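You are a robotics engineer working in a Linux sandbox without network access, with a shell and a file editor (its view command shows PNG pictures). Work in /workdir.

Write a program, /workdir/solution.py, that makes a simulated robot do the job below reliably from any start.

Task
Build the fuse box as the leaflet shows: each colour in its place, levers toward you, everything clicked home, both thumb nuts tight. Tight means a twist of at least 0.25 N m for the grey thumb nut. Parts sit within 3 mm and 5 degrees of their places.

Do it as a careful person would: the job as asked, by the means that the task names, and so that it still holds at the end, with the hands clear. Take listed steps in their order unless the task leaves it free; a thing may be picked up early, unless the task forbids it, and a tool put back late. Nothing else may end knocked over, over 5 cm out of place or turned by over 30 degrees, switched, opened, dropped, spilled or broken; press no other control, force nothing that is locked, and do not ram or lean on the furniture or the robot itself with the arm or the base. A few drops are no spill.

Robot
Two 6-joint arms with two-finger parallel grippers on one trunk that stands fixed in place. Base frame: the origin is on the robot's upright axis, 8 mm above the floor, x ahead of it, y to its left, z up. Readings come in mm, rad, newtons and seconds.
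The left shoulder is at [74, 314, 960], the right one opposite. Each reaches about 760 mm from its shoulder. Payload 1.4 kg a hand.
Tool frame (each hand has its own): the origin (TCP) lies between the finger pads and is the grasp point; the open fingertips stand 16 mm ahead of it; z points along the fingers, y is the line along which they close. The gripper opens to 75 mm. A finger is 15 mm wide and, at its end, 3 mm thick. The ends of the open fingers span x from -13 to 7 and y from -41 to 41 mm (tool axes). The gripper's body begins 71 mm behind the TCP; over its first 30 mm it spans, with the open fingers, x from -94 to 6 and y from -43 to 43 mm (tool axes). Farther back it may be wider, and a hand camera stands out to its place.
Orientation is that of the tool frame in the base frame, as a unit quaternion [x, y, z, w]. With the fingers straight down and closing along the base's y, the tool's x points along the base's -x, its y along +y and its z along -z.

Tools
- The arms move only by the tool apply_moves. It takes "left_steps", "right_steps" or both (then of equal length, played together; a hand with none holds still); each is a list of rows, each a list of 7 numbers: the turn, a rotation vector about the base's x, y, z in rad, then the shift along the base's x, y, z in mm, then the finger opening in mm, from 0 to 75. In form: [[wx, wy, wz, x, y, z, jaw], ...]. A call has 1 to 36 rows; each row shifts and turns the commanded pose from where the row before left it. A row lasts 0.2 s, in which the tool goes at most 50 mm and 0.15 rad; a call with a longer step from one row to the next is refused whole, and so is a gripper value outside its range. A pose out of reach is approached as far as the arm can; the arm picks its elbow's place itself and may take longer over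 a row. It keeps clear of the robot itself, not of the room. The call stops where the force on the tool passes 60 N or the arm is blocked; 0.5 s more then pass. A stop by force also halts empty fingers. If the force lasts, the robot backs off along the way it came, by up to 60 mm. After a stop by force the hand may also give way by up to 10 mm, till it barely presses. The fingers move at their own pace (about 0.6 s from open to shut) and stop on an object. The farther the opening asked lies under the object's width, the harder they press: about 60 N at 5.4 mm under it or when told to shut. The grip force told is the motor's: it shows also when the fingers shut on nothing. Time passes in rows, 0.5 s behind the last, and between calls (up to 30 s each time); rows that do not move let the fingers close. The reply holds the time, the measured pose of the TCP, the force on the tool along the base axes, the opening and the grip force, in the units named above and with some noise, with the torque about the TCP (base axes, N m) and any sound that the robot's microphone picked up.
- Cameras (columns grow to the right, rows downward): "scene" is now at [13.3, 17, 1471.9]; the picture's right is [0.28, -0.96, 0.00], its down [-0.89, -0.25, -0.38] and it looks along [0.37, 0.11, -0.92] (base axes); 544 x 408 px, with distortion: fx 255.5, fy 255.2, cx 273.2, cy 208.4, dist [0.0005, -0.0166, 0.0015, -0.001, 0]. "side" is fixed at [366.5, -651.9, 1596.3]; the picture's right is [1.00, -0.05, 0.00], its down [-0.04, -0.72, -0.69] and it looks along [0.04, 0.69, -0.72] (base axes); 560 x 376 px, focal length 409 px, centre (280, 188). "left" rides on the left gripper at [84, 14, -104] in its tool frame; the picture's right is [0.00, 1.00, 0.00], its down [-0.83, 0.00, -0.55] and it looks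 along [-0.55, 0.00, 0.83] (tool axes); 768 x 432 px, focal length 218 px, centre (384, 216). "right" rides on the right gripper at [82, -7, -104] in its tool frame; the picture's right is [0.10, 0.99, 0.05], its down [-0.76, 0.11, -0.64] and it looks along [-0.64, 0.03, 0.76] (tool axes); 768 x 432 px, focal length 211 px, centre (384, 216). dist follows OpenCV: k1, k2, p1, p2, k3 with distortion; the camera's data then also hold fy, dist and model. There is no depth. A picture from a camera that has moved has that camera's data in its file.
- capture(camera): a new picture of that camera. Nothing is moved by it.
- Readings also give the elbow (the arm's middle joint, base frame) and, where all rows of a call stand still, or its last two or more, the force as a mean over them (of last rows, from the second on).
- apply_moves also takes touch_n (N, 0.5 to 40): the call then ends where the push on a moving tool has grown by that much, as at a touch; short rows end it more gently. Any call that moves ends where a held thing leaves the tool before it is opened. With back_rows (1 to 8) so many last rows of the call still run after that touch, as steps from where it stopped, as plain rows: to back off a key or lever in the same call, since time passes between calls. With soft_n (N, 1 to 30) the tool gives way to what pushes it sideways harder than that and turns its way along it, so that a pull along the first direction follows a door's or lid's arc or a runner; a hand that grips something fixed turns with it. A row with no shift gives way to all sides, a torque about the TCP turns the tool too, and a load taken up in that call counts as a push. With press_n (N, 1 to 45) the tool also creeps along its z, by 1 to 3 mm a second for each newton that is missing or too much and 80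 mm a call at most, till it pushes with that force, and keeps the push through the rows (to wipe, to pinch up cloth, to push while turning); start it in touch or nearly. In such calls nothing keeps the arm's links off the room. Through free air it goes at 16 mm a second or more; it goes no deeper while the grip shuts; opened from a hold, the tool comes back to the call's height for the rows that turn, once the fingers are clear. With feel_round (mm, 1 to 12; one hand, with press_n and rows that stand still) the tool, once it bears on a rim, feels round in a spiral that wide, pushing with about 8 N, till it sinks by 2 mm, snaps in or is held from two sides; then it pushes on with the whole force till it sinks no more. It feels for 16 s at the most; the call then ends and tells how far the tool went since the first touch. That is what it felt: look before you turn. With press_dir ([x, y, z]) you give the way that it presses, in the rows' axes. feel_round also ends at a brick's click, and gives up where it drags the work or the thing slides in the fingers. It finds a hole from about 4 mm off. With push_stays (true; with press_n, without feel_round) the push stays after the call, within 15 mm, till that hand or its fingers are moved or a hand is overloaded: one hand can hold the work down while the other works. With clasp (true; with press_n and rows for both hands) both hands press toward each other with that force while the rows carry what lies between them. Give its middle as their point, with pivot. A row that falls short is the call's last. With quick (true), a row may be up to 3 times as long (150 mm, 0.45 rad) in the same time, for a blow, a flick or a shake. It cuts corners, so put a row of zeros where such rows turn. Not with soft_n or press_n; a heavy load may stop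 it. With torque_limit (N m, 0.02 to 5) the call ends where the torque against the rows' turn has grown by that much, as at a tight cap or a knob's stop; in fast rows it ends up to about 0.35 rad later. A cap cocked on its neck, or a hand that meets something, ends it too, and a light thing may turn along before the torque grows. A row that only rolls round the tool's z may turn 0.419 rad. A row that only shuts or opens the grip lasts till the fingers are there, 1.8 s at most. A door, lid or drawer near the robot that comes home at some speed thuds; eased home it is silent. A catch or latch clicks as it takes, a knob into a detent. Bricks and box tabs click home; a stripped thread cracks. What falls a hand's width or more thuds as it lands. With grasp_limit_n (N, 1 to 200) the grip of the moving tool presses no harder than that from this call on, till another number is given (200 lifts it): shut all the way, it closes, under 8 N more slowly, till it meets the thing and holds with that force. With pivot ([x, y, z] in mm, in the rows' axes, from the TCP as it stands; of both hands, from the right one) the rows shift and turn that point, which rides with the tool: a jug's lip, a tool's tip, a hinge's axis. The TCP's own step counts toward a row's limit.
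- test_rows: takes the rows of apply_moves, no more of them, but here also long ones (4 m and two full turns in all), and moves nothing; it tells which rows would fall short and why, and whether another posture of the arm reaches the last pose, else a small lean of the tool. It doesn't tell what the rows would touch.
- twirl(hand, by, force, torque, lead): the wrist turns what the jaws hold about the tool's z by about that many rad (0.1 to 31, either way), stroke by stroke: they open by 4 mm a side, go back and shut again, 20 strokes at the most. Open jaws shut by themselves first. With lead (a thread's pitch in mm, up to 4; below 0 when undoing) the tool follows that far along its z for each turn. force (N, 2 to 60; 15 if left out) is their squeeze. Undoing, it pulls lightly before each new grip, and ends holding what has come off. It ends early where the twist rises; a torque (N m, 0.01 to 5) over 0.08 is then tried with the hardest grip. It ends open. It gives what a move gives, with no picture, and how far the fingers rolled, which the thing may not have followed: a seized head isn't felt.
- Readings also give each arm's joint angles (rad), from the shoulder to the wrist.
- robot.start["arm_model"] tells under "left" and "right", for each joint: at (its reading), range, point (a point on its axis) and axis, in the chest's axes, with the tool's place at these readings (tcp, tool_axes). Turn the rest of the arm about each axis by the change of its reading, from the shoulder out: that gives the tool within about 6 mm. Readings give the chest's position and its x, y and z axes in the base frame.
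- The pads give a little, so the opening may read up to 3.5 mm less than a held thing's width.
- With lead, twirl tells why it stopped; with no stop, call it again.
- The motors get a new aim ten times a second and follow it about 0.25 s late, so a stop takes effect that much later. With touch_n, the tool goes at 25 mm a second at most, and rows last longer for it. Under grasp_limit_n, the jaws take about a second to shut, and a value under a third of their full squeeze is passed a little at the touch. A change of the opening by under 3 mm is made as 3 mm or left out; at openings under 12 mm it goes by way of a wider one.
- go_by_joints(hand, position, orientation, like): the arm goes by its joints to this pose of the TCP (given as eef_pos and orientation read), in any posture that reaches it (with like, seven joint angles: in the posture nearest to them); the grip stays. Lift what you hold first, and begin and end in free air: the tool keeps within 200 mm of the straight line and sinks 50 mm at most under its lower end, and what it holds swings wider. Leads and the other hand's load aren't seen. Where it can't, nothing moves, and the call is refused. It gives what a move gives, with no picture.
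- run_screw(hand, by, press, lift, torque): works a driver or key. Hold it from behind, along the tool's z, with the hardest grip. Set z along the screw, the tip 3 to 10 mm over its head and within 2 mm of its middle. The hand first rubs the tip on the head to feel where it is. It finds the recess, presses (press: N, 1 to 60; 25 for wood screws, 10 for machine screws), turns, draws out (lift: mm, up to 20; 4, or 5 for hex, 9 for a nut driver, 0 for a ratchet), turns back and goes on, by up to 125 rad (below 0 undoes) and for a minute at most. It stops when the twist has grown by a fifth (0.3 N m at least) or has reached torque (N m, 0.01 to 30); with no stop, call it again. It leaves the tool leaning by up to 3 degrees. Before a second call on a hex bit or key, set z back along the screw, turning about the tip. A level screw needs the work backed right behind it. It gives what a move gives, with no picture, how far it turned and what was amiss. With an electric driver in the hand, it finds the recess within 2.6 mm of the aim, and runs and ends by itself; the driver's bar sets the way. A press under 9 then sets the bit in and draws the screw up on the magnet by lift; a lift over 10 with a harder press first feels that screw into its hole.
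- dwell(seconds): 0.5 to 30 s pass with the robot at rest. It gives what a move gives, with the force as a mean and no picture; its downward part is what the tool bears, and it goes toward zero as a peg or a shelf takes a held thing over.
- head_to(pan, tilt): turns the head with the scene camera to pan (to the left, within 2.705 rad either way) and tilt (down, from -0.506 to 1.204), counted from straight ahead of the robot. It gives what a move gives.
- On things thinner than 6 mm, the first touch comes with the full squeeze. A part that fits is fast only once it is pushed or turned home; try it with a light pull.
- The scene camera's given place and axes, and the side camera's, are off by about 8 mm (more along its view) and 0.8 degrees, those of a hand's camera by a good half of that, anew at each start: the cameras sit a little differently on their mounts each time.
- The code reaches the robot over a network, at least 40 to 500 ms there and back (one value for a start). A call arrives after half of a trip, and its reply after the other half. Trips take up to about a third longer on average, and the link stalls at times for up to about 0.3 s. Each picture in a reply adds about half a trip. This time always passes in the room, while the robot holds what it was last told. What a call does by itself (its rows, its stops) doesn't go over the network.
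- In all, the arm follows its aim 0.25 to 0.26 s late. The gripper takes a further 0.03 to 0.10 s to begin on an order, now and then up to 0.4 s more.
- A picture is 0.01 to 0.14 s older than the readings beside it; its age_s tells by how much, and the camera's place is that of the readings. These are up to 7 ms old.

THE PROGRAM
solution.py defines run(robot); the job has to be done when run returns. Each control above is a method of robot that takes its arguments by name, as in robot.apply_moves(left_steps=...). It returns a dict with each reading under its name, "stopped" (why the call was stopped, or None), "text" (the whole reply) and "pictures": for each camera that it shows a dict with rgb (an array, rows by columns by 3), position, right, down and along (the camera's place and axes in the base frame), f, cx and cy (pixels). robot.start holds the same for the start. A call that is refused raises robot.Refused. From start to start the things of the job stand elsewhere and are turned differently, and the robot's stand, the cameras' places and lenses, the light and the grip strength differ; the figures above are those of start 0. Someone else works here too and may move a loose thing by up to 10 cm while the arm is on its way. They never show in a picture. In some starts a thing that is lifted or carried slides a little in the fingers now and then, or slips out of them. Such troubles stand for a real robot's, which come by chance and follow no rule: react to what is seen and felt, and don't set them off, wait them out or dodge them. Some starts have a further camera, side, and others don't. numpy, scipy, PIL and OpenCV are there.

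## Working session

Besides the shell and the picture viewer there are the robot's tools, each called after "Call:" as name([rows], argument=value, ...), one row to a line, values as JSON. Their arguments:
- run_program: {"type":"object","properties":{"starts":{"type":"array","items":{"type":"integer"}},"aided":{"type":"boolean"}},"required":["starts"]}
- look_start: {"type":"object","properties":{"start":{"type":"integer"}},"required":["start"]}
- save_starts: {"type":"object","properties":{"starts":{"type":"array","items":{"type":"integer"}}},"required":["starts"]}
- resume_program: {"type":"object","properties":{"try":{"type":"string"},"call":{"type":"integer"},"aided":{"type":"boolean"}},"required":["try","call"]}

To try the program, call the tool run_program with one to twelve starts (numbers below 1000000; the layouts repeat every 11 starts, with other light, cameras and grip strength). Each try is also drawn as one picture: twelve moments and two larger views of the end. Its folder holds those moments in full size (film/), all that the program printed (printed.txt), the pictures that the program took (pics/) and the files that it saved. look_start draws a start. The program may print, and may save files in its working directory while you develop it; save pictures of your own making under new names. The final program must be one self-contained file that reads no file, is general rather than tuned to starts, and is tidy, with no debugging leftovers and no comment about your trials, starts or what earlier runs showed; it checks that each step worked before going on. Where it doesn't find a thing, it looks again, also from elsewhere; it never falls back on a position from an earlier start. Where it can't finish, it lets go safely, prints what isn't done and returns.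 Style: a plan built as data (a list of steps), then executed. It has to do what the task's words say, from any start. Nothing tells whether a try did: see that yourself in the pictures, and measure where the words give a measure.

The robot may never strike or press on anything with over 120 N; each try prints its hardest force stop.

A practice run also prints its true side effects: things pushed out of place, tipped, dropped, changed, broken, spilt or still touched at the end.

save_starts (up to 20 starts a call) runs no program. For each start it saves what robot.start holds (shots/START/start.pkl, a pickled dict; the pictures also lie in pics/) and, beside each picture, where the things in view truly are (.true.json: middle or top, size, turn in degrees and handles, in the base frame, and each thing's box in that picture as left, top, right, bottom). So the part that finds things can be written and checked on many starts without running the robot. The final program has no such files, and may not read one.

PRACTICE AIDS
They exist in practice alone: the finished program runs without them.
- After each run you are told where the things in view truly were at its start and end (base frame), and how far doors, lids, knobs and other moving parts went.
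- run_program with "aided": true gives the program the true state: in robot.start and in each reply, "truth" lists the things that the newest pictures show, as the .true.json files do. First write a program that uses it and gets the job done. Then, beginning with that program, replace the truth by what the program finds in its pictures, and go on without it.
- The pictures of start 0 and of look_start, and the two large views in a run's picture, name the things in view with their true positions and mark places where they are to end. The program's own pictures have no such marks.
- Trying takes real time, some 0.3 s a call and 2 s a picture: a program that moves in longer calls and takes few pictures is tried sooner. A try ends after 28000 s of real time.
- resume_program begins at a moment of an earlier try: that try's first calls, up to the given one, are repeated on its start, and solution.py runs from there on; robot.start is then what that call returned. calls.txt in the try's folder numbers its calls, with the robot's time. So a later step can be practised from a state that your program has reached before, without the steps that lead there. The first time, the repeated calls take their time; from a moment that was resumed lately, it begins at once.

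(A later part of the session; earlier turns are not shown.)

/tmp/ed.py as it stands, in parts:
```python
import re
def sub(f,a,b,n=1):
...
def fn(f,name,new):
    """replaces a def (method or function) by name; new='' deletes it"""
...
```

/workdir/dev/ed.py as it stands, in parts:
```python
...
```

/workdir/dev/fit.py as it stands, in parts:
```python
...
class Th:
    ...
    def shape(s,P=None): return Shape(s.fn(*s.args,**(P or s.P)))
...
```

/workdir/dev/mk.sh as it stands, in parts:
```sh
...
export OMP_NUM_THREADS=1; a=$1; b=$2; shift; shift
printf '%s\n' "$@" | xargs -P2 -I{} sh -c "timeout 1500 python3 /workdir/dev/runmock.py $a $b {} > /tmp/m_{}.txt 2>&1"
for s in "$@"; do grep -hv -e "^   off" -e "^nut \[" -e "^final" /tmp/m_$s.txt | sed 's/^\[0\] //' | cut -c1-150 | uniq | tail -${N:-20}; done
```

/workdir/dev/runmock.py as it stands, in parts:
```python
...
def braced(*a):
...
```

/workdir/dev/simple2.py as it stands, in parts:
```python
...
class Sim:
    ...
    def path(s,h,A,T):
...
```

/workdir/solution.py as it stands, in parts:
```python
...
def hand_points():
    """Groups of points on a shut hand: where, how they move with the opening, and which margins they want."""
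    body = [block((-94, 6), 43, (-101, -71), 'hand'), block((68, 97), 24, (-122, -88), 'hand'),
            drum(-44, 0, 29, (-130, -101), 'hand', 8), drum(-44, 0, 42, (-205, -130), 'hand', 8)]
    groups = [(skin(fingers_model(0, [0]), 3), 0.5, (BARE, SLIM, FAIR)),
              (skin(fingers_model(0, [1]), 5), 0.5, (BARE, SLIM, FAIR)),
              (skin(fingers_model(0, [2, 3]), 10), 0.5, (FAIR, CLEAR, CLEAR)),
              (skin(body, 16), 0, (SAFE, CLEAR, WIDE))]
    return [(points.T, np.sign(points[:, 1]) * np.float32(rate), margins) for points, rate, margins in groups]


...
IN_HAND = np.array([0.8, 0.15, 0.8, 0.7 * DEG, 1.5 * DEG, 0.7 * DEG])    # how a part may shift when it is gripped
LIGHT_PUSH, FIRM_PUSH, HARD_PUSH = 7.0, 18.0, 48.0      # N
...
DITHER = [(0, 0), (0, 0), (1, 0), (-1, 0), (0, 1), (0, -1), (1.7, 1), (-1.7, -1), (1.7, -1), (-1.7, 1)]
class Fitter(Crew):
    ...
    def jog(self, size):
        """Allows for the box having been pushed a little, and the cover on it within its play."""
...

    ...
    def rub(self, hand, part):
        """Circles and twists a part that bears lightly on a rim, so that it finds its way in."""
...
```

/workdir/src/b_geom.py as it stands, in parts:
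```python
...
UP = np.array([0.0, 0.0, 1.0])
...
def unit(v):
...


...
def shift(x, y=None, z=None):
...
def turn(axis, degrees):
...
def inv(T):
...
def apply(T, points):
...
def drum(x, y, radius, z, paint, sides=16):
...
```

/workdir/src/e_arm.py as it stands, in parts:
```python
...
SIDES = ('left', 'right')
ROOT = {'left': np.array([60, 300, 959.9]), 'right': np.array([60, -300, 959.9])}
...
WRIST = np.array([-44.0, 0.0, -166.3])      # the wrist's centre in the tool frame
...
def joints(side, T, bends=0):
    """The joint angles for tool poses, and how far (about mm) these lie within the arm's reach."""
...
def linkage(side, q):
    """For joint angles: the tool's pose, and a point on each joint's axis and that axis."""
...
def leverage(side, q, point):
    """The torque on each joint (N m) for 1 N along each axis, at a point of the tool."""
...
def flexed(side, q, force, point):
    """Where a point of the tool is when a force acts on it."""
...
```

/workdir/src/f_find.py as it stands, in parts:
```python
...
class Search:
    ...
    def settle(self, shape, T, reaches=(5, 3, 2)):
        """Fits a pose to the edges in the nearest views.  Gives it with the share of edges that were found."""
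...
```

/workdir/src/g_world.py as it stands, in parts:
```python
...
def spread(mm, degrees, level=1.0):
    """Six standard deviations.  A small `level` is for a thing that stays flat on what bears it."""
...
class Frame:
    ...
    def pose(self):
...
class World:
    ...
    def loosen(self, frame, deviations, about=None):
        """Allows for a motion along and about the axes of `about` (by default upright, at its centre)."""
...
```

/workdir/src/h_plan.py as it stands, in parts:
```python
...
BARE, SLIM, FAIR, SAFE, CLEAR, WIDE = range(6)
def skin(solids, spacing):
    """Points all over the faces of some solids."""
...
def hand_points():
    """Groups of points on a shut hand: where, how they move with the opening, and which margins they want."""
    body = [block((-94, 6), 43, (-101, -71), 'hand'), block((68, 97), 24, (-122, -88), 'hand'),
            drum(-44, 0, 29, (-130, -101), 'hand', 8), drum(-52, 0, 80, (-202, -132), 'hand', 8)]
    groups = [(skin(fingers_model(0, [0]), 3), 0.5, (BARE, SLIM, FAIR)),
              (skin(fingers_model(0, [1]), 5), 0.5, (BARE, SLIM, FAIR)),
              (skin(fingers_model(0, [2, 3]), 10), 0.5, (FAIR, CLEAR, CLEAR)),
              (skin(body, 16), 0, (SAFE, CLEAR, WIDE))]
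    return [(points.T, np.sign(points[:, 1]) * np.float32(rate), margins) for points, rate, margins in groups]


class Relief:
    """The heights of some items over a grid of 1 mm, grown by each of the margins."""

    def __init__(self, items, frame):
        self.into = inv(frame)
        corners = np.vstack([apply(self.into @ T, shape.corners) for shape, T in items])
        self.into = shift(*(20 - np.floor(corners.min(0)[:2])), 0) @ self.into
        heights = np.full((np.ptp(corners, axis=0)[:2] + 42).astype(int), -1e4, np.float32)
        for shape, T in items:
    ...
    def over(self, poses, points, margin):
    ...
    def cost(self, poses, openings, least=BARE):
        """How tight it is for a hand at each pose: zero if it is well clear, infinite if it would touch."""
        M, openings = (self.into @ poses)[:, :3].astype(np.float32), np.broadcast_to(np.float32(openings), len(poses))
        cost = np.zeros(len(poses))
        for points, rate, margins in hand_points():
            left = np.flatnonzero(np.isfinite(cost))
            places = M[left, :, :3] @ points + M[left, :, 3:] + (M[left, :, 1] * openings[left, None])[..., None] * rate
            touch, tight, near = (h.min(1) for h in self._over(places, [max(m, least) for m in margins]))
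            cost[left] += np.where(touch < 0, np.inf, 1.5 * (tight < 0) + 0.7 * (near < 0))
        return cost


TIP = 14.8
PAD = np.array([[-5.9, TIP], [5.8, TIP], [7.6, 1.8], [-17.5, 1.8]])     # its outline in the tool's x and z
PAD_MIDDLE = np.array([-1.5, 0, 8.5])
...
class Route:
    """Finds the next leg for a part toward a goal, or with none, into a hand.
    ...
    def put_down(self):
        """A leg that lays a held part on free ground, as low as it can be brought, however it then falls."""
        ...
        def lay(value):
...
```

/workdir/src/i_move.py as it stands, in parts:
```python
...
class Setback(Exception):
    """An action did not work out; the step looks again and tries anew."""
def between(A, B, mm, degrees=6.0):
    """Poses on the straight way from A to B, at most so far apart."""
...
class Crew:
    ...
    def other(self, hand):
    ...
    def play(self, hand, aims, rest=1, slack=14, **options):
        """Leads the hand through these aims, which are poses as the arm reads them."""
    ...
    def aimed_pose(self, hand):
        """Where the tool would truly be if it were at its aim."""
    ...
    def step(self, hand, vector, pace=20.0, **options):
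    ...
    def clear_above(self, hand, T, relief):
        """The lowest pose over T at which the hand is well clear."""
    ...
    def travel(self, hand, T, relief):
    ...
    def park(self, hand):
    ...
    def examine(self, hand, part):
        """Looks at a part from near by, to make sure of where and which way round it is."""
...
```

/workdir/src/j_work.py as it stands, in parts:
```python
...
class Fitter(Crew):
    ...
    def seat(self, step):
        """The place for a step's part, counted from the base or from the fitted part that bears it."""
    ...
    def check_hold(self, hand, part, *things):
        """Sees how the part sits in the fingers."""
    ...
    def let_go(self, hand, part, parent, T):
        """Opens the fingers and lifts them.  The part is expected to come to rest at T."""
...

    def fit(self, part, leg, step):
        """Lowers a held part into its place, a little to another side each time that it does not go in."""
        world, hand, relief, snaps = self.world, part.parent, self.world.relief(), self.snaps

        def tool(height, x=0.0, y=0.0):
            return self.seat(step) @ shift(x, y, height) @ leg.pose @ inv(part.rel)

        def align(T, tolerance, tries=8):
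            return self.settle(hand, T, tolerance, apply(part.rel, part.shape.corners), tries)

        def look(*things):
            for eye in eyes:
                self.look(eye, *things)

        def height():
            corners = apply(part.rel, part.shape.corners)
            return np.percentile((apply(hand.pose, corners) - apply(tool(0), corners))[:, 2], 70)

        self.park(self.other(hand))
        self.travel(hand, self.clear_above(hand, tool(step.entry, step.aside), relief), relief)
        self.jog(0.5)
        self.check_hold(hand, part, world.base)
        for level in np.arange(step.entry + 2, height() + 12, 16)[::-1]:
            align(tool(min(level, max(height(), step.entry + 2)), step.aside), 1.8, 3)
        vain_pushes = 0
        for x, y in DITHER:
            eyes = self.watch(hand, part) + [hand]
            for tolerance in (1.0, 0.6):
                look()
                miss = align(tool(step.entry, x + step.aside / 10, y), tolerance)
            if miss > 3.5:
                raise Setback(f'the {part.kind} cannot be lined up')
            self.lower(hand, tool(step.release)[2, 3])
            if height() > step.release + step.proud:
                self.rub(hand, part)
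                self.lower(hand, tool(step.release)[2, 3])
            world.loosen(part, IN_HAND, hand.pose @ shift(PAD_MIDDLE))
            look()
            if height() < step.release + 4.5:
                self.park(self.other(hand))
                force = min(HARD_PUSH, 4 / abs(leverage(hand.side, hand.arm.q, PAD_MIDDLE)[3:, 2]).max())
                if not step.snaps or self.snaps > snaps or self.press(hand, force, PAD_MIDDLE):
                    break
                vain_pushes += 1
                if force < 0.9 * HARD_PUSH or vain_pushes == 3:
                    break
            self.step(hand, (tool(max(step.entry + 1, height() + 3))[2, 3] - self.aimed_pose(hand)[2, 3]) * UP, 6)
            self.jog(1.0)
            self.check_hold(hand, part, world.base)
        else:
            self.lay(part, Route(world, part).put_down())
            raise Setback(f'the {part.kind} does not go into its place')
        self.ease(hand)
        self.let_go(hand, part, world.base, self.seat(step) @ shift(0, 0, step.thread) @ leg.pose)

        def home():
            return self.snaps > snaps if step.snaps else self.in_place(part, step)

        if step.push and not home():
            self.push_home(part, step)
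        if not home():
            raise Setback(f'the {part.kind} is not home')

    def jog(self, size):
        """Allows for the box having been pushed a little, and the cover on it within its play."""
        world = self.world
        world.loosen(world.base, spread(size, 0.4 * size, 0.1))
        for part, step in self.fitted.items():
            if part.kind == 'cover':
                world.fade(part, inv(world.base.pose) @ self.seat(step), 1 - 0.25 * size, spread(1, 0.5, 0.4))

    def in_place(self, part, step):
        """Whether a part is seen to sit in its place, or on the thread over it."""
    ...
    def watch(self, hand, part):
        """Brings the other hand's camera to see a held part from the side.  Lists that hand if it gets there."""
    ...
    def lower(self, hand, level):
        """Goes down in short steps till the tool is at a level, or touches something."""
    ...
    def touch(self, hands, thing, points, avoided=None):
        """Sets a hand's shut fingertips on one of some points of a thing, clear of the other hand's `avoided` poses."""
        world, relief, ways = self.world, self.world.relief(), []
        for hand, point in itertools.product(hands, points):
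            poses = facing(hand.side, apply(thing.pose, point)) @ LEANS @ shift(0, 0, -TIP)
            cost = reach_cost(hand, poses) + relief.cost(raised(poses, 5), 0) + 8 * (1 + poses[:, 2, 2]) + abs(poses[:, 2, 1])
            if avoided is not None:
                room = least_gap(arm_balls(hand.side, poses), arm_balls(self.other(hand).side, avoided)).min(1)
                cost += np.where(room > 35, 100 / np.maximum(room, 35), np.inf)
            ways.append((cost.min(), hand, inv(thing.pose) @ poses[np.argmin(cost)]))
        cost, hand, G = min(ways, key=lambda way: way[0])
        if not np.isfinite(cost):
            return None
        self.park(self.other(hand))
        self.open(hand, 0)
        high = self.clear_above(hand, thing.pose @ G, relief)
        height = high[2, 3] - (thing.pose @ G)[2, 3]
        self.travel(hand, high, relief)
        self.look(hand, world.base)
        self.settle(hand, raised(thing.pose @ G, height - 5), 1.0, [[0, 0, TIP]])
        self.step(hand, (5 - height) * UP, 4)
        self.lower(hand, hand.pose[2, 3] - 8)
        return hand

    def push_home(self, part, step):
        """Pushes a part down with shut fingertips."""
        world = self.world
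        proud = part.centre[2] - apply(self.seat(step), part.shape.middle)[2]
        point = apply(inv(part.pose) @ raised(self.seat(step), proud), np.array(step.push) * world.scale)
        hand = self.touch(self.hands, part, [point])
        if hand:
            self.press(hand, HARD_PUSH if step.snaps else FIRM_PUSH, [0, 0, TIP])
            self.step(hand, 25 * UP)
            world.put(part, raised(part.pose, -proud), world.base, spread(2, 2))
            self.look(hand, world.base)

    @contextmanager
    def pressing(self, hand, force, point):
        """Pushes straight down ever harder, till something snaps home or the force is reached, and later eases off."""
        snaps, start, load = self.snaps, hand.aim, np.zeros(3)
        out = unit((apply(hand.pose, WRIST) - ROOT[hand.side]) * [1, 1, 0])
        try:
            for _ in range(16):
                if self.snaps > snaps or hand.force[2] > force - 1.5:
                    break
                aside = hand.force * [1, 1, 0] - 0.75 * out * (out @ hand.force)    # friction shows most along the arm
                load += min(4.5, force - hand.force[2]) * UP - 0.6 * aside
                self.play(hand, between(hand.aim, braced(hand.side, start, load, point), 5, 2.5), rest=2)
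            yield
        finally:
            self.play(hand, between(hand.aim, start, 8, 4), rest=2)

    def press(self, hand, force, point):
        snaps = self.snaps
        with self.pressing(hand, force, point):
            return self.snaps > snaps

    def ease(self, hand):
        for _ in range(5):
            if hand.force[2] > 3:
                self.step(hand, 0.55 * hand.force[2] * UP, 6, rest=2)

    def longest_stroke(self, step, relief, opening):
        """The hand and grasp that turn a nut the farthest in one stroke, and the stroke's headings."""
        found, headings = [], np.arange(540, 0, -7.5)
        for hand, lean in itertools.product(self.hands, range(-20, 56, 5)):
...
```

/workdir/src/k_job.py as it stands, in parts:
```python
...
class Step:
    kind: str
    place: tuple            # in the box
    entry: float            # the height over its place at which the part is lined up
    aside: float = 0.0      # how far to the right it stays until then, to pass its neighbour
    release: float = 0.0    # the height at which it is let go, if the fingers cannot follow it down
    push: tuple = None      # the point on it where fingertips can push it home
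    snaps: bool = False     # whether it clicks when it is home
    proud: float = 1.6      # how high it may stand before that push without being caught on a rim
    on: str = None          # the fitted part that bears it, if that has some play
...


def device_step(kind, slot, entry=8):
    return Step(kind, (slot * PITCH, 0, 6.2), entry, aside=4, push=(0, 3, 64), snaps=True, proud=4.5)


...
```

```bash
cd /workdir && cat > /tmp/e3.py <<'EOF'
import sys; sys.path.insert(0,'/workdir/dev')
from ed import *
sub('j_work', """            self.look(hand, world.base)
            self.examine(hand, part)
            if not self.in_place""", """            self.look(hand, world.base, part)
            if not self.in_place""")
sub('j_work', "    @contextmanager\n    def pressing", "    def pressing")
fn('j_work','pressing','''
    @contextmanager
    def pressing(self, hand, force, point, slant=0.0):
        """Pushes down ever harder, till something snaps home or the force is reached, and later eases off.

        With a `slant`, that share of the push goes toward the left of the box."""
        snaps, start, load = self.snaps, hand.aim, np.zeros(3)
        up, out = UP + slant * self.world.base.pose[:3, 0], unit((apply(hand.pose, WRIST) - ROOT[hand.side]) * [1, 1, 0])
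        spot = flexed(hand.side, hand.arm.q, hand.force * UP, point)
        try:
            for _ in range(16):
                strayed = (flexed(hand.side, hand.arm.q, hand.force * UP, point) - spot) * [1, 1, 0]
                if self.snaps > snaps or hand.force[2] > force - 1.5 or np.linalg.norm(strayed) > 8.5:
                    break
                aside = hand.force - hand.force[2] * up
                aside -= 0.75 * out * (out @ aside)     # friction shows most along the arm
                load += min(4.5, force - hand.force[2]) * up + 0.6 * (strayed if np.linalg.norm(strayed) > 3.5 else -aside)
                self.play(hand, between(hand.aim, braced(hand.side, start, load, point), 5, 2.5), rest=2)
            yield
        finally:
            self.play(hand, between(hand.aim, start, 8, 4), rest=2)
''')
fn('j_work','press','''
    def press(self, hand, force, point, step):
        snaps = self.snaps
        with self.pressing(hand, force, point, 0.06 * step.abuts):
            return self.snaps > snaps
''')
sub('j_work', "self.press(hand, HARD_PUSH if step.snaps else FIRM_PUSH, [0, 0, TIP])", "self.press(hand, HARD_PUSH if step.snaps else FIRM_PUSH, [0, 0, TIP], step)")
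sub('k_job', "    aside: float = 0.0      # how far to the right it stays until then, to pass its neighbour\n", "    abuts: bool = False     # whether it has to slide down along a neighbour on its left\n")
sub('k_job', "entry, aside=4,", "entry, abuts=True,")
fn('j_work','fit','''
    def fit(self, part, leg, step):
        """Puts a held part into its place, lets go of it, and pushes it home if it is not there yet."""
        world, hand, snaps = self.world, part.parent, self.snaps

        def home():
            return self.snaps > snaps if step.snaps else self.in_place(part, step)

        if not self.insert(part, leg, step):
            self.lay(part, Route(world, part).put_down())
            raise Setback(f'the {part.kind} does not go into its place')
        self.ease(hand)
        self.let_go(hand, part, world.base, self.seat(step) @ shift(0, 0, step.thread) @ leg.pose)
        if step.push and not home():
            self.push_home(part, step)
        if not home():
            raise Setback(f'the {part.kind} is not home')

    def insert(self, part, leg, step):
        """Lowers a held part into its place, a little to another side each time, till it goes in."""
        world, hand, relief, snaps = self.world, part.parent, self.world.relief(), self.snaps
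        aside, middle, pushes = 4 * step.abuts, shift(part.shape.middle), 3 if step.abuts else 1

        def tool(height, x=0.0, y=0.0, lean=0.0):
            return self.seat(step) @ shift(x, y, height) @ middle @ turn('y', lean) @ inv(middle) @ leg.pose @ inv(part.rel)

        def align(T, tolerance, tries=8):
            return self.settle(hand, T, tolerance, apply(part.rel, part.shape.corners), tries)

        def look():
            for eye in eyes:
                self.look(eye)

        def offsets():
            corners = apply(part.rel, part.shape.corners)
            return apply(hand.pose, corners) - apply(tool(0), corners)

        def height():
            return np.percentile(offsets()[:, 2], 70)

        def sinks():
            self.lower(hand, tool(step.release)[2, 3])
            if height() > step.release + step.proud:
                self.rub(hand, part)
                self.lower(hand, tool(step.release)[2, 3])
            world.loosen(part, IN_HAND, hand.pose @ shift(PAD_MIDDLE))
            look()
            return self.snaps > snaps or height() < step.release + 4.5 and np.linalg.norm(offsets().mean(0)[:2]) < 3

        self.park(self.other(hand))
        self.travel(hand, self.clear_above(hand, tool(step.entry, aside), relief), relief)
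        self.jog(0.5)
        self.check_hold(hand, part, world.base)
        for level in np.arange(step.entry + 2, height() + 12, 16)[::-1]:
            align(tool(min(level, max(height(), step.entry + 2)), aside), 1.8, 3)
        for x, y, lean in DITHER:
            eyes = self.watch(hand, part) + [hand]
            for tolerance in (1.0, 0.6):
                look()
                miss = align(tool(step.entry, x + aside / 10, y, lean * step.abuts), tolerance)
            if miss < 3.5 and sinks():
                self.park(self.other(hand))
                force, pushes = min(HARD_PUSH, 4 / abs(leverage(hand.side, hand.arm.q, PAD_MIDDLE)[3:, 2]).max()), pushes - 1
                if not step.snaps or self.snaps > snaps or self.press(hand, force, PAD_MIDDLE, step):
                    return True
                if force < 0.9 * HARD_PUSH or not pushes:
                    return True
            self.step(hand, (tool(max(step.entry + 1, height() + 3))[2, 3] - self.aimed_pose(hand)[2, 3]) * UP, 6)
            self.jog(1.0)
            self.check_hold(hand, part, world.base)
        return False
''')
sub('j_work', """        world.loosen(world.base, spread(size, 0.4 * size, 0.1))
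""", """        world.loosen(world.board, spread(0.2 * size, 0.04 * size, 0))
        world.loosen(world.base, spread(size, 0.4 * size, 0.1))
""")
EOF
python3 /tmp/e3.py; grep -n "aside\|press(" dev/mock.py dev/runmock.py dev/*.py exp/all.py | head; cat exp/all.py; cat dev/build.py; cat /tmp/all.sh dev/mk.sh dev/ms.sh
```

```text
dev/ckpt.py:8:    b = io.BytesIO(); _P(b).dump(F); return zlib.compress(b.getvalue(), 1)
dev/ckpt.py:12:    F = U(io.BytesIO(zlib.decompress(data))).load()
dev/det.py:6:    D=U(io.BytesIO(zlib.decompress(open(f'/workdir/dev/sv/{a}.bin','rb').read()))).load(); W=D['world']
dev/tail.py:14:        with suppress(OSError), open(f'/tmp/spot{os.getpid() % 2}.lock', 'w') as lock:
def experiment(F):
    for step in PLAN:
        if step in F.fitted.values(): continue
        if not F.bring(step):
            say('failed', step.kind, F.robot.n)
            if any(F.world.held_by(h) for h in F.hands) or step.kind == 'cover': break
    F.withdraw()
"""build.py [final] | [exp file] [run start call]"""
import sys, glob, base64
src = ''.join(open(f).read() for f in sorted(glob.glob('/workdir/src/*.py'), key=lambda f: f.replace('_', ' ')))
a = sys.argv[1:]
if a != ['final']:
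    for n in ('rec', 'trace', 'ckpt', 'tail'): src += open(f'/workdir/dev/{n}.py').read()
    src += '\n' + open(f'/workdir/exp/{a[0]}.py').read()
    resume = None
    if len(a) > 1:
        f = glob.glob(f'/workdir/runs/{int(a[1]):03d}_start{a[2]}*/ck{int(a[3]):04d}_*.bin')[0]; print(f)
        resume = (int(a[3]), base64.b64encode(open(f, 'rb').read()))
    src += f'\nRESUME = {resume!r}\n'
compile(src, 'solution.py', 'exec'); open('/workdir/solution.py', 'w').write(src); print(len(src))
N=200 /workdir/dev/mk.sh 0 19 17_0 15_1 14_2 17_3 12_4 9_5 13_6 12_7 14_8 11_9 9_10 > /tmp/all.txt 2>&1
#!/bin/bash
# mk.sh first last svs... : mock in two processes
export OMP_NUM_THREADS=1; a=$1; b=$2; shift; shift
printf '%s\n' "$@" | xargs -P2 -I{} sh -c "timeout 1500 python3 /workdir/dev/runmock.py $a $b {} > /tmp/m_{}.txt 2>&1"
for s in "$@"; do grep -hv -e "^   off" -e "^nut \[" -e "^final" /tmp/m_$s.txt | sed 's/^\[0\] //' | cut -c1-150 | uniq | tail -${N:-20}; done
#!/bin/sh
for s in "$@"; do echo "== $s"; grep -v -e '^   off' -e 'fit c' -e '^nut \[' -e '^final' /tmp/m_$s.txt | sed 's/^\[0\] //' | uniq | awk '{c=$0; sub(/.* c/,"",c); if (/drag|hand_over|Error|calls|FAIL|: / || (c+0>7 && !/grommet pick c[78]/)) print}' | cut -c1-100 | head -${N:-30}; done
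```

```bash
cd /workdir && nproc && (time sh /tmp/all.sh) 2>&1 | tail -3; dev/ms.sh 17_0 15_1 14_2 17_3 12_4 9_5 13_6 12_7 14_8 11_9 9_10
```

```text
2
Still running in the background as job /tmp/bash_jobs.1000/a0c6ba3a67fd (pid 29111).
```

```bash
cat /tmp/bash_jobs.1000/a0c6ba3a67fd/stdout | cut -c1-90
```

```text
2
real	15m7.424s
user	28m59.408s
sys	0m23.413s
== 17_0
earth bar pick c19.3 r at[-40,-3,8] yz z[-0.3,1.0,0.0] sk0 lean15
earth bar hand_over c0.0 l at[15,0,9] yy z[0.3,0.0,-1.0] sk0.0 lean56
yellow lay c8.4 [303.0,229.0]
switch pick c9.9 l at[0,0,57] yy z[-0.7,0.0,-0.7] sk0 lean45
yellow pick c11.4 r at[0,0,53] yy z[-0.3,0.0,-1.0] sk0 lean45
blue busbar drag c15.3 l from[-130.0,157.0,0.0] by[-60.0,-0.0,0.0] at[1.0,3.0,3.0] lean16
blue busbar drag c14.2 l from[-190.0,157.0,0.0] by[-0.0,-40.0,0.0] at[1.0,3.0,2.0] lean12
blue busbar pick c31.2 l at[52,-4,2] yz z[0.0,1.0,0.0] sk0 lean0
blue busbar pick c20.6 r at[70,-4,2] yz z[0.0,1.0,0.0] sk0 lean0
blue busbar hand_over c0.0 l at[0,0,9] yy z[0.3,0.0,-1.0] sk0.0 lean49
nut pick c7.6 l at[-5,0,14] yy z[0.3,0.0,-0.9] sk0 lean20
cover pick c17.0 l at[114,5,53] yx z[0.0,-0.7,-0.7] sk0 lean45
strip pick c9.3 r at[0,0,7] yy z[0.0,0.0,-1.0] sk0 lean0
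start 17_0 calls 837 pics 357 time 164
== 15_1
grommet pick c10.2 r at[-10,0,15] yy z[0.7,0.0,-0.7] sk0 lean45
grommet: no way to bring it is found
grommet: it is not in sight
FAILED grommet
switch pick c13.6 l at[-16,0,57] yy z[0.9,0.0,0.5] sk0 lean30
orange pick c12.0 l at[4,0,55] yy z[-1.0,0.0,-0.0] sk0 lean11
brown busbar drag c25.7 l from[-176.0,210.0,-8.0] by[-200.0,0.0,0.0] at[24.0,-5.0,9.0] lea
brown busbar drag c22.4 l from[-376.0,210.0,-8.0] by[-160.0,0.0,0.0] at[50.0,-6.0,7.0] lea
brown busbar drag c19.7 l from[-536.0,210.0,-8.0] by[0.0,-200.0,0.0] at[17.0,-5.0,8.0] lea
brown busbar pick c30.6 l at[-71,6,2] yz z[0.3,-1.0,0.0] sk0 lean15
brown busbar hand_over c0.0 r at[48,0,12] yy z[-0.7,0.0,-0.7] sk0.0 lean68
cover pick c16.7 l at[117,-12,54] yx z[0.0,-0.7,-0.7] sk0 lean45
cover: the fingers shut to 19.8 mm, not 10.9 mm
cover pick c17.9 l at[117,6,54] yx z[0.0,-0.7,-0.7] sk0 lean45
start 15_1 calls 928 pics 494 time 288
== 14_2
switch pick c14.0 l at[15,0,55] yy z[-0.9,0.0,0.4] sk0 lean23
blue busbar pick c30.9 l at[53,-4,2] yz z[0.0,1.0,0.0] sk0 lean0
blue busbar pick c20.4 r at[71,-4,2] yz z[0.0,1.0,0.0] sk0 lean0
blue busbar hand_over c0.0 l at[0,0,9] yy z[0.3,0.0,-1.0] sk0.0 lean49
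cover pick c16.7 r at[-116,6,54] yx z[0.0,-0.5,-0.9] sk0 lean30
strip pick c9.0 r at[0,0,7] yy z[0.0,0.0,-1.0] sk0 lean0
start 14_2 calls 760 pics 317 time 108
== 17_3
earth bar pick c20.4 r at[26,0,7] yz z[0.0,1.0,0.0] sk0 lean0
earth bar hand_over c0.0 l at[-29,0,10] yy z[0.3,0.0,-1.0] sk0.0 lean49
switch drag c22.5 l from[-393.0,170.0,14.0] by[-60.0,0.0,0.0] at[19.0,4.0,25.0] lean40
switch: no way to bring it is found
FAILED switch
yellow pick c9.9 l at[0,0,52] yy z[0.0,0.0,-1.0] sk0 lean1
blue pick c9.7 l at[0,0,52] yy z[0.0,0.0,-1.0] sk0 lean1
red pick c10.5 l at[0,0,50] yx z[0.0,-0.5,-0.9] sk0 lean30
yellow pick c9.6 l at[0,0,52] yy z[0.3,0.0,-1.0] sk0 lean16
blue pick c9.5 l at[0,0,52] yy z[0.0,0.0,-1.0] sk0 lean1
green pick c11.1 l at[-1,0,52] yy z[0.7,0.0,-0.7] sk0 lean45
orange pick c10.1 l at[0,0,50] yx z[0.0,-0.5,-0.9] sk0 lean30
nut pick c7.9 l at[-5,0,11] yy z[0.7,0.0,-0.7] sk0 lean48
blue busbar drag c20.3 r from[18.0,156.0,0.0] by[-130.0,0.0,0.0] at[30.0,6.0,7.0] lean39
blue busbar drag c18.0 l from[-112.0,156.0,0.0] by[-120.0,0.0,0.0] at[-63.0,5.0,3.0] lean3
blue busbar drag c16.0 l from[-232.0,156.0,0.0] by[0.0,-140.0,0.0] at[-4.0,5.0,1.0] lean36
blue busbar pick c23.0 l at[-68,4,2] yz z[-0.0,-1.0,0.0] sk0 lean0
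blue busbar hand_over c0.0 r at[23,0,7] yy z[0.0,0.0,-1.0] sk0.0 lean66
cover pick c24.4 r at[111,-12,52] yx z[0.0,-0.7,-0.7] sk0 lean45
cover hand_over c0.0 l at[-111,-12,51] yx z[0.0,0.5,-0.9] sk0.0 lean59
start 17_3 calls 914 pics 392 time 178
== 12_4
switch pick c14.4 l at[0,-44,21] yz z[-0.9,0.4,0.0] sk0 lean23
blue pick c10.2 l at[0,0,52] yy z[-0.3,0.0,-1.0] sk0 lean15
yellow pick c9.7 l at[0,0,52] yy z[-0.3,0.0,-1.0] sk0 lean15
blue pick c10.1 l at[0,13,51] yx z[0.0,-0.3,-1.0] sk0 lean15
green pick c9.5 l at[0,0,52] yy z[0.0,0.0,-1.0] sk0 lean0
orange pick c10.7 l at[0,0,57] yy z[-0.9,0.0,-0.5] sk0 lean30
brown busbar pick c10.6 l at[0,0,10] yy z[0.7,0.0,-0.7] sk20 lean45
blue busbar pick c16.8 l at[-46,0,10] yy z[0.7,0.0,-0.7] sk27 lean45
cover pick c21.0 r at[112,5,53] yx z[0.0,-0.7,-0.7] sk0 lean45
nut drag c30.9 l from[-134.0,189.0,6.0] by[20.0,0.0,0.0] at[1.0,-5.0,19.0] lean38
nut drag c30.5 l from[-114.0,189.0,6.0] by[-0.0,-60.0,0.0] at[1.0,5.0,18.0] lean32
cover pick c7.2 l at[112,-29,53] yx z[0.0,0.7,-0.7] sk0 lean45
start 12_4 calls 892 pics 350 time 132
== 9_5
grommet: it is not in sight
FAILED grommet
switch pick c9.7 l at[0,0,51] yy z[-0.7,0.0,-0.7] sk0 lean45
yellow pick c9.6 r at[5,0,60] yy z[-0.9,0.0,-0.5] sk0 lean60
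red pick c10.4 l at[0,0,50] yx z[0.0,-0.5,-0.9] sk0 lean30
yellow pick c9.4 l at[0,0,51] yy z[0.0,0.0,-1.0] sk0 lean0
blue pick c9.9 l at[0,0,51] yy z[-0.3,0.0,-1.0] sk0 lean15
green pick c10.2 l at[0,-13,50] yx z[0.0,0.3,-1.0] sk0 lean15
orange pick c10.1 l at[0,0,50] yx z[0.0,-0.5,-0.9] sk0 lean30
brown busbar drag c19.7 l from[-57.0,157.0,-0.0] by[-200.0,0.0,0.0] at[-62.0,6.0,3.0] lean
brown busbar drag c15.7 l from[-257.0,157.0,0.0] by[0.0,-140.0,0.0] at[-4.0,5.0,0.0] lean3
brown busbar pick c21.1 l at[-67,4,2] yz z[-0.0,-1.0,0.0] sk0 lean0
brown busbar hand_over c0.0 r at[0,0,9] yy z[0.0,0.0,-1.0] sk0.0 lean66
blue busbar drag c24.9 r from[-17.0,225.0,-8.0] by[-130.0,0.0,0.0] at[56.0,6.0,2.0] lean45
blue busbar drag c22.5 l from[-147.0,225.0,-8.0] by[-200.0,0.0,0.0] at[-72.0,6.0,3.0] lean
blue busbar drag c19.2 l from[-347.0,225.0,-8.0] by[-140.0,0.0,0.0] at[53.0,5.0,4.0] lean4
blue busbar drag c16.8 l from[-487.0,225.0,-8.0] by[0.0,-200.0,0.0] at[16.0,5.0,3.0] lean5
blue busbar pick c21.5 l at[-67,-4,2] yz z[0.0,1.0,0.0] sk0 lean0
blue busbar hand_over c0.0 r at[0,0,10] yy z[-0.3,0.0,-1.0] sk0.0 lean69
cover pick c16.7 r at[109,-12,50] yx z[0.0,-0.3,-1.0] sk0 lean15
nut pick c15.4 l at[0,0,18] yy z[-0.7,0.0,-0.7] sk0 lean48
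start 9_5 calls 1018 pics 514 time 327
== 13_6
grommet pick c10.2 r at[0,0,8] yy z[0.0,0.0,-1.0] sk0 lean4
grommet pick c9.3 r at[0,0,19] yx z[0.0,0.7,-0.7] sk0 lean46
switch pick c9.5 l at[0,0,55] yy z[-0.8,0.0,-0.6] sk0 lean38
blue pick c10.3 l at[0,0,55] yy z[-0.3,0.0,-1.0] sk0 lean15
green pick c10.0 l at[0,0,55] yy z[-0.3,0.0,-1.0] sk0 lean16
orange pick c10.9 l at[5,0,55] yy z[-0.9,0.0,-0.5] sk0 lean30
blue busbar pick c11.0 l at[-48,0,10] yy z[0.3,0.0,-1.0] sk20 lean15
cover pick c24.7 r at[118,6,55] yx z[0.0,-0.7,-0.7] sk0 lean45
cover hand_over c0.0 l at[-118,-12,51] yx z[0.0,-0.0,-1.0] sk0.0 lean34
start 13_6 calls 792 pics 322 time 99
== 12_7
earth bar pick c19.6 r at[-38,0,7] yz z[0.5,-0.9,0.0] sk0 lean30
earth bar hand_over c0.0 l at[14,0,9] yy z[-0.3,0.0,-1.0] sk0.0 lean34
switch pick c11.5 l at[10,0,57] yy z[-0.9,0.0,-0.5] sk0 lean30
blue busbar drag c26.1 l from[129.0,223.0,-8.0] by[-40.0,0.0,0.0] at[62.0,6.0,3.0] lean52
blue busbar drag c25.4 l from[89.0,223.0,-8.0] by[-200.0,-0.0,0.0] at[66.0,4.0,7.0] lean44
blue busbar drag c22.1 l from[-111.0,223.0,-8.0] by[-200.0,-0.0,0.0] at[70.0,4.0,7.0] lean
blue busbar drag c18.7 l from[-311.0,223.0,-8.0] by[-180.0,-0.0,0.0] at[-35.0,4.0,7.0] lea
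blue busbar drag c15.7 l from[-491.0,223.0,-8.0] by[-0.0,-140.0,0.0] at[-4.0,5.0,11.0] lea
blue busbar pick c25.3 l at[67,-4,2] yz z[0.0,1.0,0.0] sk0 lean0
blue busbar hand_over c0.0 r at[-22,0,8] yy z[0.3,0.0,-1.0] sk0.0 lean42
cover pick c16.3 r at[-109,-12,51] yx z[0.0,-0.5,-0.9] sk0 lean30
start 12_7 calls 738 pics 316 time 164
== 14_8
earth bar pick c18.2 r at[-41,-3,8] yz z[0.3,1.0,0.0] sk0 lean15
earth bar hand_over c0.0 l at[15,0,7] yy z[0.0,0.0,-1.0] sk0.0 lean41
start 14_8 calls 628 pics 273 time 92
== 11_9
switch pick c21.3 l at[15,0,55] yy z[-0.9,0.0,0.5] sk0 lean30
switch pick c9.0 r at[2,0,52] yy z[-0.7,0.0,-0.7] sk0 lean45
brown busbar pick c36.8 l at[51,-5,2] yz z[-0.3,1.0,0.0] sk-6 lean15
brown busbar pick c20.7 r at[51,-4,2] yz z[0.0,1.0,0.0] sk0 lean0
brown busbar hand_over c0.0 l at[0,0,9] yy z[0.3,0.0,-1.0] sk0.0 lean49
blue busbar drag c26.1 l from[43.0,207.0,-8.0] by[-200.0,0.0,0.0] at[73.0,5.0,8.0] lean30
blue busbar drag c22.7 l from[-157.0,207.0,-8.0] by[-200.0,0.0,0.0] at[-18.0,4.0,7.0] lean
blue busbar drag c19.4 l from[-357.0,207.0,-8.0] by[-140.0,0.0,0.0] at[-37.0,4.0,7.0] lean
blue busbar drag c17.1 l from[-497.0,207.0,-8.0] by[0.0,-200.0,0.0] at[-3.0,6.0,11.0] lean
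blue busbar pick c31.4 l at[68,-4,2] yz z[0.0,1.0,0.0] sk0 lean0
blue busbar pick c20.6 r at[68,-4,2] yz z[0.0,1.0,0.0] sk0 lean0
blue busbar hand_over c0.0 l at[0,0,9] yy z[0.3,0.0,-1.0] sk0.0 lean49
cover pick c16.4 r at[-111,-12,52] yx z[0.0,-0.7,-0.7] sk0 lean45
strip pick c9.2 r at[0,0,7] yy z[0.0,0.0,-1.0] sk0 lean0
start 11_9 calls 776 pics 345 time 158
== 9_10
switch pick c13.2 l at[11,-33,22] yz z[-0.9,0.4,0.0] sk0 lean23
orange pick c9.4 l at[0,0,54] yy z[0.3,0.0,-1.0] sk0 lean15
blue busbar pick c16.0 l at[-72,0,12] yy z[0.5,0.0,-0.9] sk27 lean30
cover pick c24.5 r at[117,-30,54] yx z[0.0,-0.7,-0.7] sk0 lean45
cover hand_over c0.0 l at[-117,-12,53] yx z[0.0,0.3,-1.0] sk0.0 lean44
start 9_10 calls 732 pics 302 time 98
```

```bash
cd /workdir && cat > /tmp/e4.py <<'EOF'
import sys; sys.path.insert(0,'/workdir/dev')
from ed import *
sub('h_plan', "drum(-52, 0, 80, (-202, -132), 'hand', 8)]", "drum(-44, 0, 42, (-205, -130), 'hand', 8)]")
sub('h_plan', '''class Relief:''', '''WRIST_MOTOR = skin([drum(0, 0, 41, (0, 82), 'hand', 8)], 20)


def motor_poses(side, poses):
    """For tool poses: those of the wrist's motor, which stands out away from the arm's root."""
    (_, points, axes), poses = linkage(side, joints(side, poses)[0]), poses.copy()
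    poses[:, :3] = np.stack([axes[:, 3], np.cross(axes[:, 3], axes[:, 4]), -axes[:, 4], points[:, 4]], -1)
    return poses


class Relief:''')
sub('h_plan', """1.5 * (tight < 0) + 0.7 * (near < 0))
""", """1.5 * (tight < 0) + 0.7 * (near < 0))
        for side in SIDES:
            left = np.flatnonzero(np.isfinite(cost))
            cost[left[self.over(motor_poses(side, poses[left]), WRIST_MOTOR, max(SAFE, least)).min(1) < 0]] = np.inf
""")
EOF
python3 /tmp/e4.py; for s in 17_0 15_1 14_2 17_3 12_4 9_5 13_6 12_7 14_8 11_9 9_10; do cp /tmp/m_$s.txt /tmp/old_$s.txt; done;  N=30 dev/mk.sh 3 4 17_3 17_0 12_4 11_9 9_10 15_1 14_2 | cut -c1-100
```

```text
switch drag c22.5 l from[-393.0,170.0,14.0] by[-60.0,0.0,0.0] at[19.0,4.0,25.0] lean40
switch: no way to bring it is found
FAILED switch
start 17_3 calls 39 pics 35 time 35
switch pick c12.9 l at[15,0,60] yy z[-0.9,0.0,-0.5] sk0 lean30
switch lay c0.0 [310.0,180.0]
switch pick c1.2 l at[0,0,53] yy z[0.0,0.0,-1.0] sk0 lean0
switch fit c0.0
start 17_0 calls 34 pics 18 time 9
switch pick c14.4 l at[0,-44,21] yz z[-0.9,0.4,0.0] sk0 lean23
switch lay c0.0 [289.0,-12.0]
switch pick c3.8 r at[0,0,52] yy z[-0.8,0.0,-0.6] sk0 lean38
switch fit c0.0
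start 12_4 calls 37 pics 20 time 9
switch pick c21.2 l at[15,0,55] yy z[-0.9,0.0,0.5] sk0 lean30
switch lay c0.0 [323.0,34.0]
switch pick c9.0 r at[2,0,52] yy z[-0.7,0.0,-0.7] sk0 lean45
switch lay c0.0 [330.0,0.0]
switch pick c1.1 l at[0,0,52] yy z[0.1,0.0,-1.0] sk0 lean7
switch fit c0.0
start 11_9 calls 53 pics 27 time 12
switch pick c13.2 l at[11,-33,22] yz z[-0.9,0.4,0.0] sk0 lean23
switch lay c0.0 [294.0,-222.0]
switch pick c3.7 r at[0,0,60] yy z[-0.9,0.0,-0.5] sk0 lean30
switch fit c0.0
start 9_10 calls 36 pics 20 time 9
switch pick c13.6 l at[-16,0,57] yy z[0.9,0.0,0.5] sk0 lean30
switch lay c0.0 [284.0,256.0]
switch pick c4.8 l at[-17,0,55] yy z[0.6,0.0,-0.8] sk0 lean53
switch fit c0.0
start 15_1 calls 39 pics 21 time 10
switch pick c14.1 l at[15,0,55] yy z[-0.9,0.0,0.4] sk0 lean23
switch lay c0.0 [285.0,-54.0]
switch pick c5.7 r at[10,0,54] yy z[-0.9,0.0,-0.5] sk0 lean30
switch fit c0.0
start 14_2 calls 36 pics 20 time 9
```

```bash
cd /workdir && ./q "
sys.argv=['x']; exec(open('dev/runmock.py').read())
F=mockup('17_3',3); F=F[0] if isinstance(F,tuple) else F; W=F.world
p=next(t for t in W.parts if t.kind=='switch'); print(fmt(p.pose), fmt(W.board.pose))
keep=WRIST_MOTOR.copy()
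WRIST_MOTOR*=0.1
R=Route(W,p,F.seat(PLAN[3])); leg=R.next_leg(); print(leg.action,leg.cost,leg.hand.side, leg.then and leg.then.action)
WRIST_MOTOR[:]=keep
if leg.action=='pick':
  for T in (leg.pose@R.poses[leg.grasp], leg.then.pose@R.poses[leg.grasp]):
    print(T[:3].round(2), np.degrees(joints('left',T)[0]).round())
    for s in SIDES:
        M=motor_poses(s,T[None]); print(s,M[0,:3,2:].T.round(2).tolist(),R.relief.over(M,WRIST_MOTOR,SAFE).min())
"
```

```text
[687.5, 289.7, 759.2] [-126.0, -2.7, -126.0] [504.7, -77.6, 745.4] [-0.0, -0.0, -97.1]
drag 22.527793448904454 left None
```

```bash
cd /workdir && cat dev/runmock.py | head -70; cat dev/mock.py | head -120
```

```text
"""runmock.py SV first last : runs PLAN[first:last] on a mock, earlier parts placed"""
exec(open('/workdir/dev/lib.py').read()); exec(open('/workdir/dev/mock.py').read()); exec(open('/workdir/dev/trace.py').read())
_drag=Fitter.drag; _braced=braced; PEND=[]
def _d(self,part,leg): PEND[:]=[(min((t for t in self.robot.things if t[0]==part.kind),key=lambda t:apart(t[1],part.pose)[0]),leg.way)]; _drag(self,part,leg)
def braced(*a):
    while PEND: t,w=PEND.pop(); t[1]=shift(w)@t[1]
    return _braced(*a)
Fitter.drag=_d
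def topview(F,name='a',extra=()):
    W=F.world; v=View(dict(rgb=np.zeros((420,1200,3),np.uint8),f=3000,cx=600,cy=290,right=[1,0,0],down=[0,-1,0],along=[0,0,-1],position=[0,0,3000])); v.pose=W.board.pose@v.pose
    return np.clip(Drawing(v,W.items()[:-1]+list(extra)).rgb,0,255).astype(np.uint8)
def mockup(a,first):
    F0=load_state(open(f'/workdir/dev/sv/{a}.ck','rb').read()); W0=F0.world; st=int(a.split('_')[1])
    M=Mock(st%11,dict(scale=W0.scale,board=W0.board.pose,parts=[],leaflet=W0.leaflet_rel)); F=Fitter(M); W=F.world
    W.correct(np.r_[W0.scale-1,np.zeros(STATES-1)]); W.put(W.board,W0.board.pose,None,spread(0,0)); W.put(W.base,W0.board.pose,W.board,spread(0,0)); W.doubt(); W.cov*=.02; W.fix_scale(); W.leaflet_rel=W0.leaflet_rel
    for p,q in zip(W.parts,W0.parts):
        if q.rel is not None: W.put(p,q.pose,W.board,spread(1,1))
        if q.rel is not None and flat_pose(W,p) is not None: W.put(p,flat_pose(W,p),W.board,spread(1,1))
    for step in PLAN[:first]:
        p=[p for p in W.parts if p.kind==step.kind and p not in F.fitted][0]; F.fitted[p]=step; W.put(p,F.seat(step),W.base,spread(.3,.3))
    M.things=[[p.kind,p.pose.copy()]+[1]*(p in F.fitted) for p in W.parts if p.rel is not None]
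    return F,M
if len(sys.argv)>3:
  first,last=map(int,sys.argv[1:3])
  for a in sys.argv[3:]:
    F,M=mockup(a,first); t=time.time()
    for step in PLAN[first:last]:
        if not F.bring(step): print('FAILED',step.kind)
    print('start',a,'calls',M.calls,'pics',M.pics,'time',round(time.time()-t),flush=True)
class Mock:
    class Refused(Exception): pass
    def __init__(s,st,layout):
        s.start=dict(shot(st)); s.rng=np.random.default_rng(st); s.calls=0; s.pics=0; s.clock=0
        s.aim={h:reading_pose(s.start,h) for h in SIDES}; s.at=dict(s.aim); s.w={h:75. for h in SIDES}; s.held={h:None for h in SIDES}
        s.mount={h:inv(s.aim[h])@View(s.start['pictures'][h]).told for h in SIDES}
        s.scale,s.B=layout['scale'],layout['board']; s.sh={k:Shape(KINDS[k].solids,s.scale) for k in KINDS}
        s.things=[[k,T.copy()] for k,T in layout['parts']]
        s.fixed=[(s.sh['board'],s.B),(s.sh['base'],s.B),(Shape(table_model()),s.B),(Shape(leaflet_model(208,'white')),s.B@layout.get('leaflet',shift(-45,240,TABLE_Z)))]
    def true(s,h):
        a=Arm(None,h); a.read(joints(h,s.at[h])[0]); return a.pose
    def reply(s,text=''):
        r=dict(stopped=None,text=text,clock=s.clock,pictures={})
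        for h in SIDES:
            r.update({h+'_eef_pos':s.at[h][:3,3].round(1),h+'_orientation':Rotation.from_matrix(s.at[h][:3,:3]).as_quat().round(3),h+'_gripper_width':s.w[h],h+'_wrist_force':np.zeros(3),h+'_mean force':np.zeros(3),h+'_ft_torque':np.zeros(3),h+'_grasp_force':0})
        return r
    def head_to(s,**k): return s.reply()
    def apply_moves(s,left_steps=None,right_steps=None,**kw):
        s.calls+=1; text=''
        for h,rows in zip(SIDES,(left_steps,right_steps)):
            if not rows: continue
            assert len(rows)<=36; s.clock+=.2*len(rows)+.7; moved=False
            for r in rows:
                r=np.array(r); assert np.linalg.norm(r[:3])<=.15 and np.linalg.norm(r[3:6])<=50 and 0<=r[6]<=75,r
                s.aim[h]=nudge(s.aim[h],np.roll(r[:6],3)); moved|=abs(r[:6]).max()>1e-6
                if joints(h,s.aim[h])[1]<-1: text='out of reach'
            if moved: s.at[h]=nudge(s.aim[h],s.rng.normal(size=6)*spread(.4,.12))
            jaw=rows[-1][6]; T=s.true(h)
            if s.held[h]:
                s.held[h][0][1]=T@s.held[h][1]
                if jaw>s.w[h]: s.held[h]=None; s.w[h]=jaw
            else:
                if jaw<s.w[h]:
                    g=np.mgrid[-6:7:1.5,-s.w[h]/2:s.w[h]/2:.2,2:15:.7].reshape(3,-1).T
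                    for t in s.things:
                        if np.linalg.norm(t[1][:3,3]-T[:3,3])>160: continue
                        m=s.sh[t[0]].depth(apply(inv(t[1])@T,g))>0
                        if m.any() and 'busbar' in t[0] and abs(T[:3,1]@t[1][:3,0])>.95: s.held[h]=(t,inv(T)@raised(t[1],-2.5)@shift(0,0,1.5)); jaw=23*s.scale; break
                        if m.any():
                            rel=inv(T)@t[1]; k=abs(rel[1,:3]).argmax(); c=g[m].mean(0)
                            if t[0]!='nut': rel=shift(c)@pose(Rotation.align_vectors([[0,1,0]],[rel[:3,k]*np.sign(rel[1,k])])[0].as_matrix())@shift(-c)@rel
                            y=g[s.sh[t[0]].depth(apply(inv(rel),g))>0,1]; rel=shift(0,-(y.max()+y.min())/2,0)@rel
                            s.held[h]=(t,rel); t[1]=T@rel; jaw=np.ptp(y); break
                s.w[h]=jaw
        for t in s.things:
            for step in PLAN:
                S=s.B@shift(np.array(step.place)*s.scale); d=(inv(S)@t[1])[:3]@[*s.sh[t[0]].middle,1]-s.sh[t[0]].middle
                if step.kind==t[0] and np.linalg.norm(d[:2])<3:
                    if step.snaps and d[2]<1.5 and len(t)<3: t.append(1); text='heard: snap'
                    if not any(x and x[0] is t for x in s.held.values()): t[1]=raised(t[1],step.thread-d[2])
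        r=s.reply(text)
        if 'torque_limit' in kw:
            s.strokes=getattr(s,'strokes',0)+1
            if s.strokes%3==0: r['stopped']='torque'
        if kw.get('grasp_limit_n'): s.hard=kw['grasp_limit_n']==200
        for h in SIDES:
            if getattr(s,'hard',0) and s.held[h] and s.held[h][0][0]=='nut' and not kw: r[h+'_ft_torque']=np.array([0,0,.5])
        return r
    def capture(s,camera):
        s.pics+=1; p=dict(s.start['pictures'][camera]); p['dist']=None; v=View(p)
        if camera in SIDES:
            P=s.at[camera]@s.mount[camera]; p.update(position=P[:3,3],right=P[:3,0],down=P[:3,1],along=P[:3,2]); v.pose=s.true(camera)@s.mount[camera]
        items=s.fixed+[(s.sh[k],T) for k,T,*_ in s.things]+[(Shape(fingers_model(s.w[h],range(3))+palm_model(s.w[h])),s.true(h)) for h in SIDES]
        p['rgb']=np.clip(Drawing(v,items).rgb,0,255).astype(np.uint8)
        return dict(stopped=None,text='',pictures={camera:p})
```

```bash
cd /workdir && ./q "
sys.argv=['x']; exec(open('dev/runmock.py').read())
F,M=mockup('17_3',3); W=F.world
p=next(t for t in W.parts if t.kind=='switch')
sheet([topview(F)],1,'a')
part,leg=F.choose(PLAN[3],[]); F.drag(part,leg)
keep=WRIST_MOTOR.copy()
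WRIST_MOTOR*=0.1
R=Route(W,p,F.seat(PLAN[3])); leg=R.next_leg(); print(leg and (leg.action,leg.cost,leg.hand.side, leg.then and leg.then.action))
WRIST_MOTOR[:]=keep
print(min(c.min() for *_,c in R.pick_ups(R.flat)))
if leg.action=='pick':
  for T in (leg.pose@R.poses[leg.grasp], leg.then.pose@R.poses[leg.grasp]):
    print(T[:3].round(2), np.degrees(joints('left',T)[0]).round())
    for s in SIDES:
        M=motor_poses(s,T[None]); print(s,M[0,:3,2:].T.round(2).tolist(),R.relief.over(M,WRIST_MOTOR,SAFE).min())
"
```

```text
[0] switch drag c22.5 l from[-393.0,170.0,14.0] by[-60.0,0.0,0.0] at[19.0,4.0,25.0] lean40
NoneTraceback (most recent call last):
  File "/workdir/dev/q.py", line 1, in <module>
    exec(open('/workdir/dev/lib.py').read()); exec(sys.argv[1])
                                              ~~~~^^^^^^^^^^^^^
  File "<string>", line 11, in <module>
  File "/workdir/src/h_plan.py", line 272, in pick_ups
    return [(place @ twin, skew, self.at(place @ twin, self.relief, skew) + self.taking + rates * skew ** 2)
             ~~~~~~^~~~~~
ValueError: matmul: Input operand 0 does not have enough dimensions (has 0, gufunc core with signature (n?,k),(k,m?)->(n?,m?) requires 1)
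```

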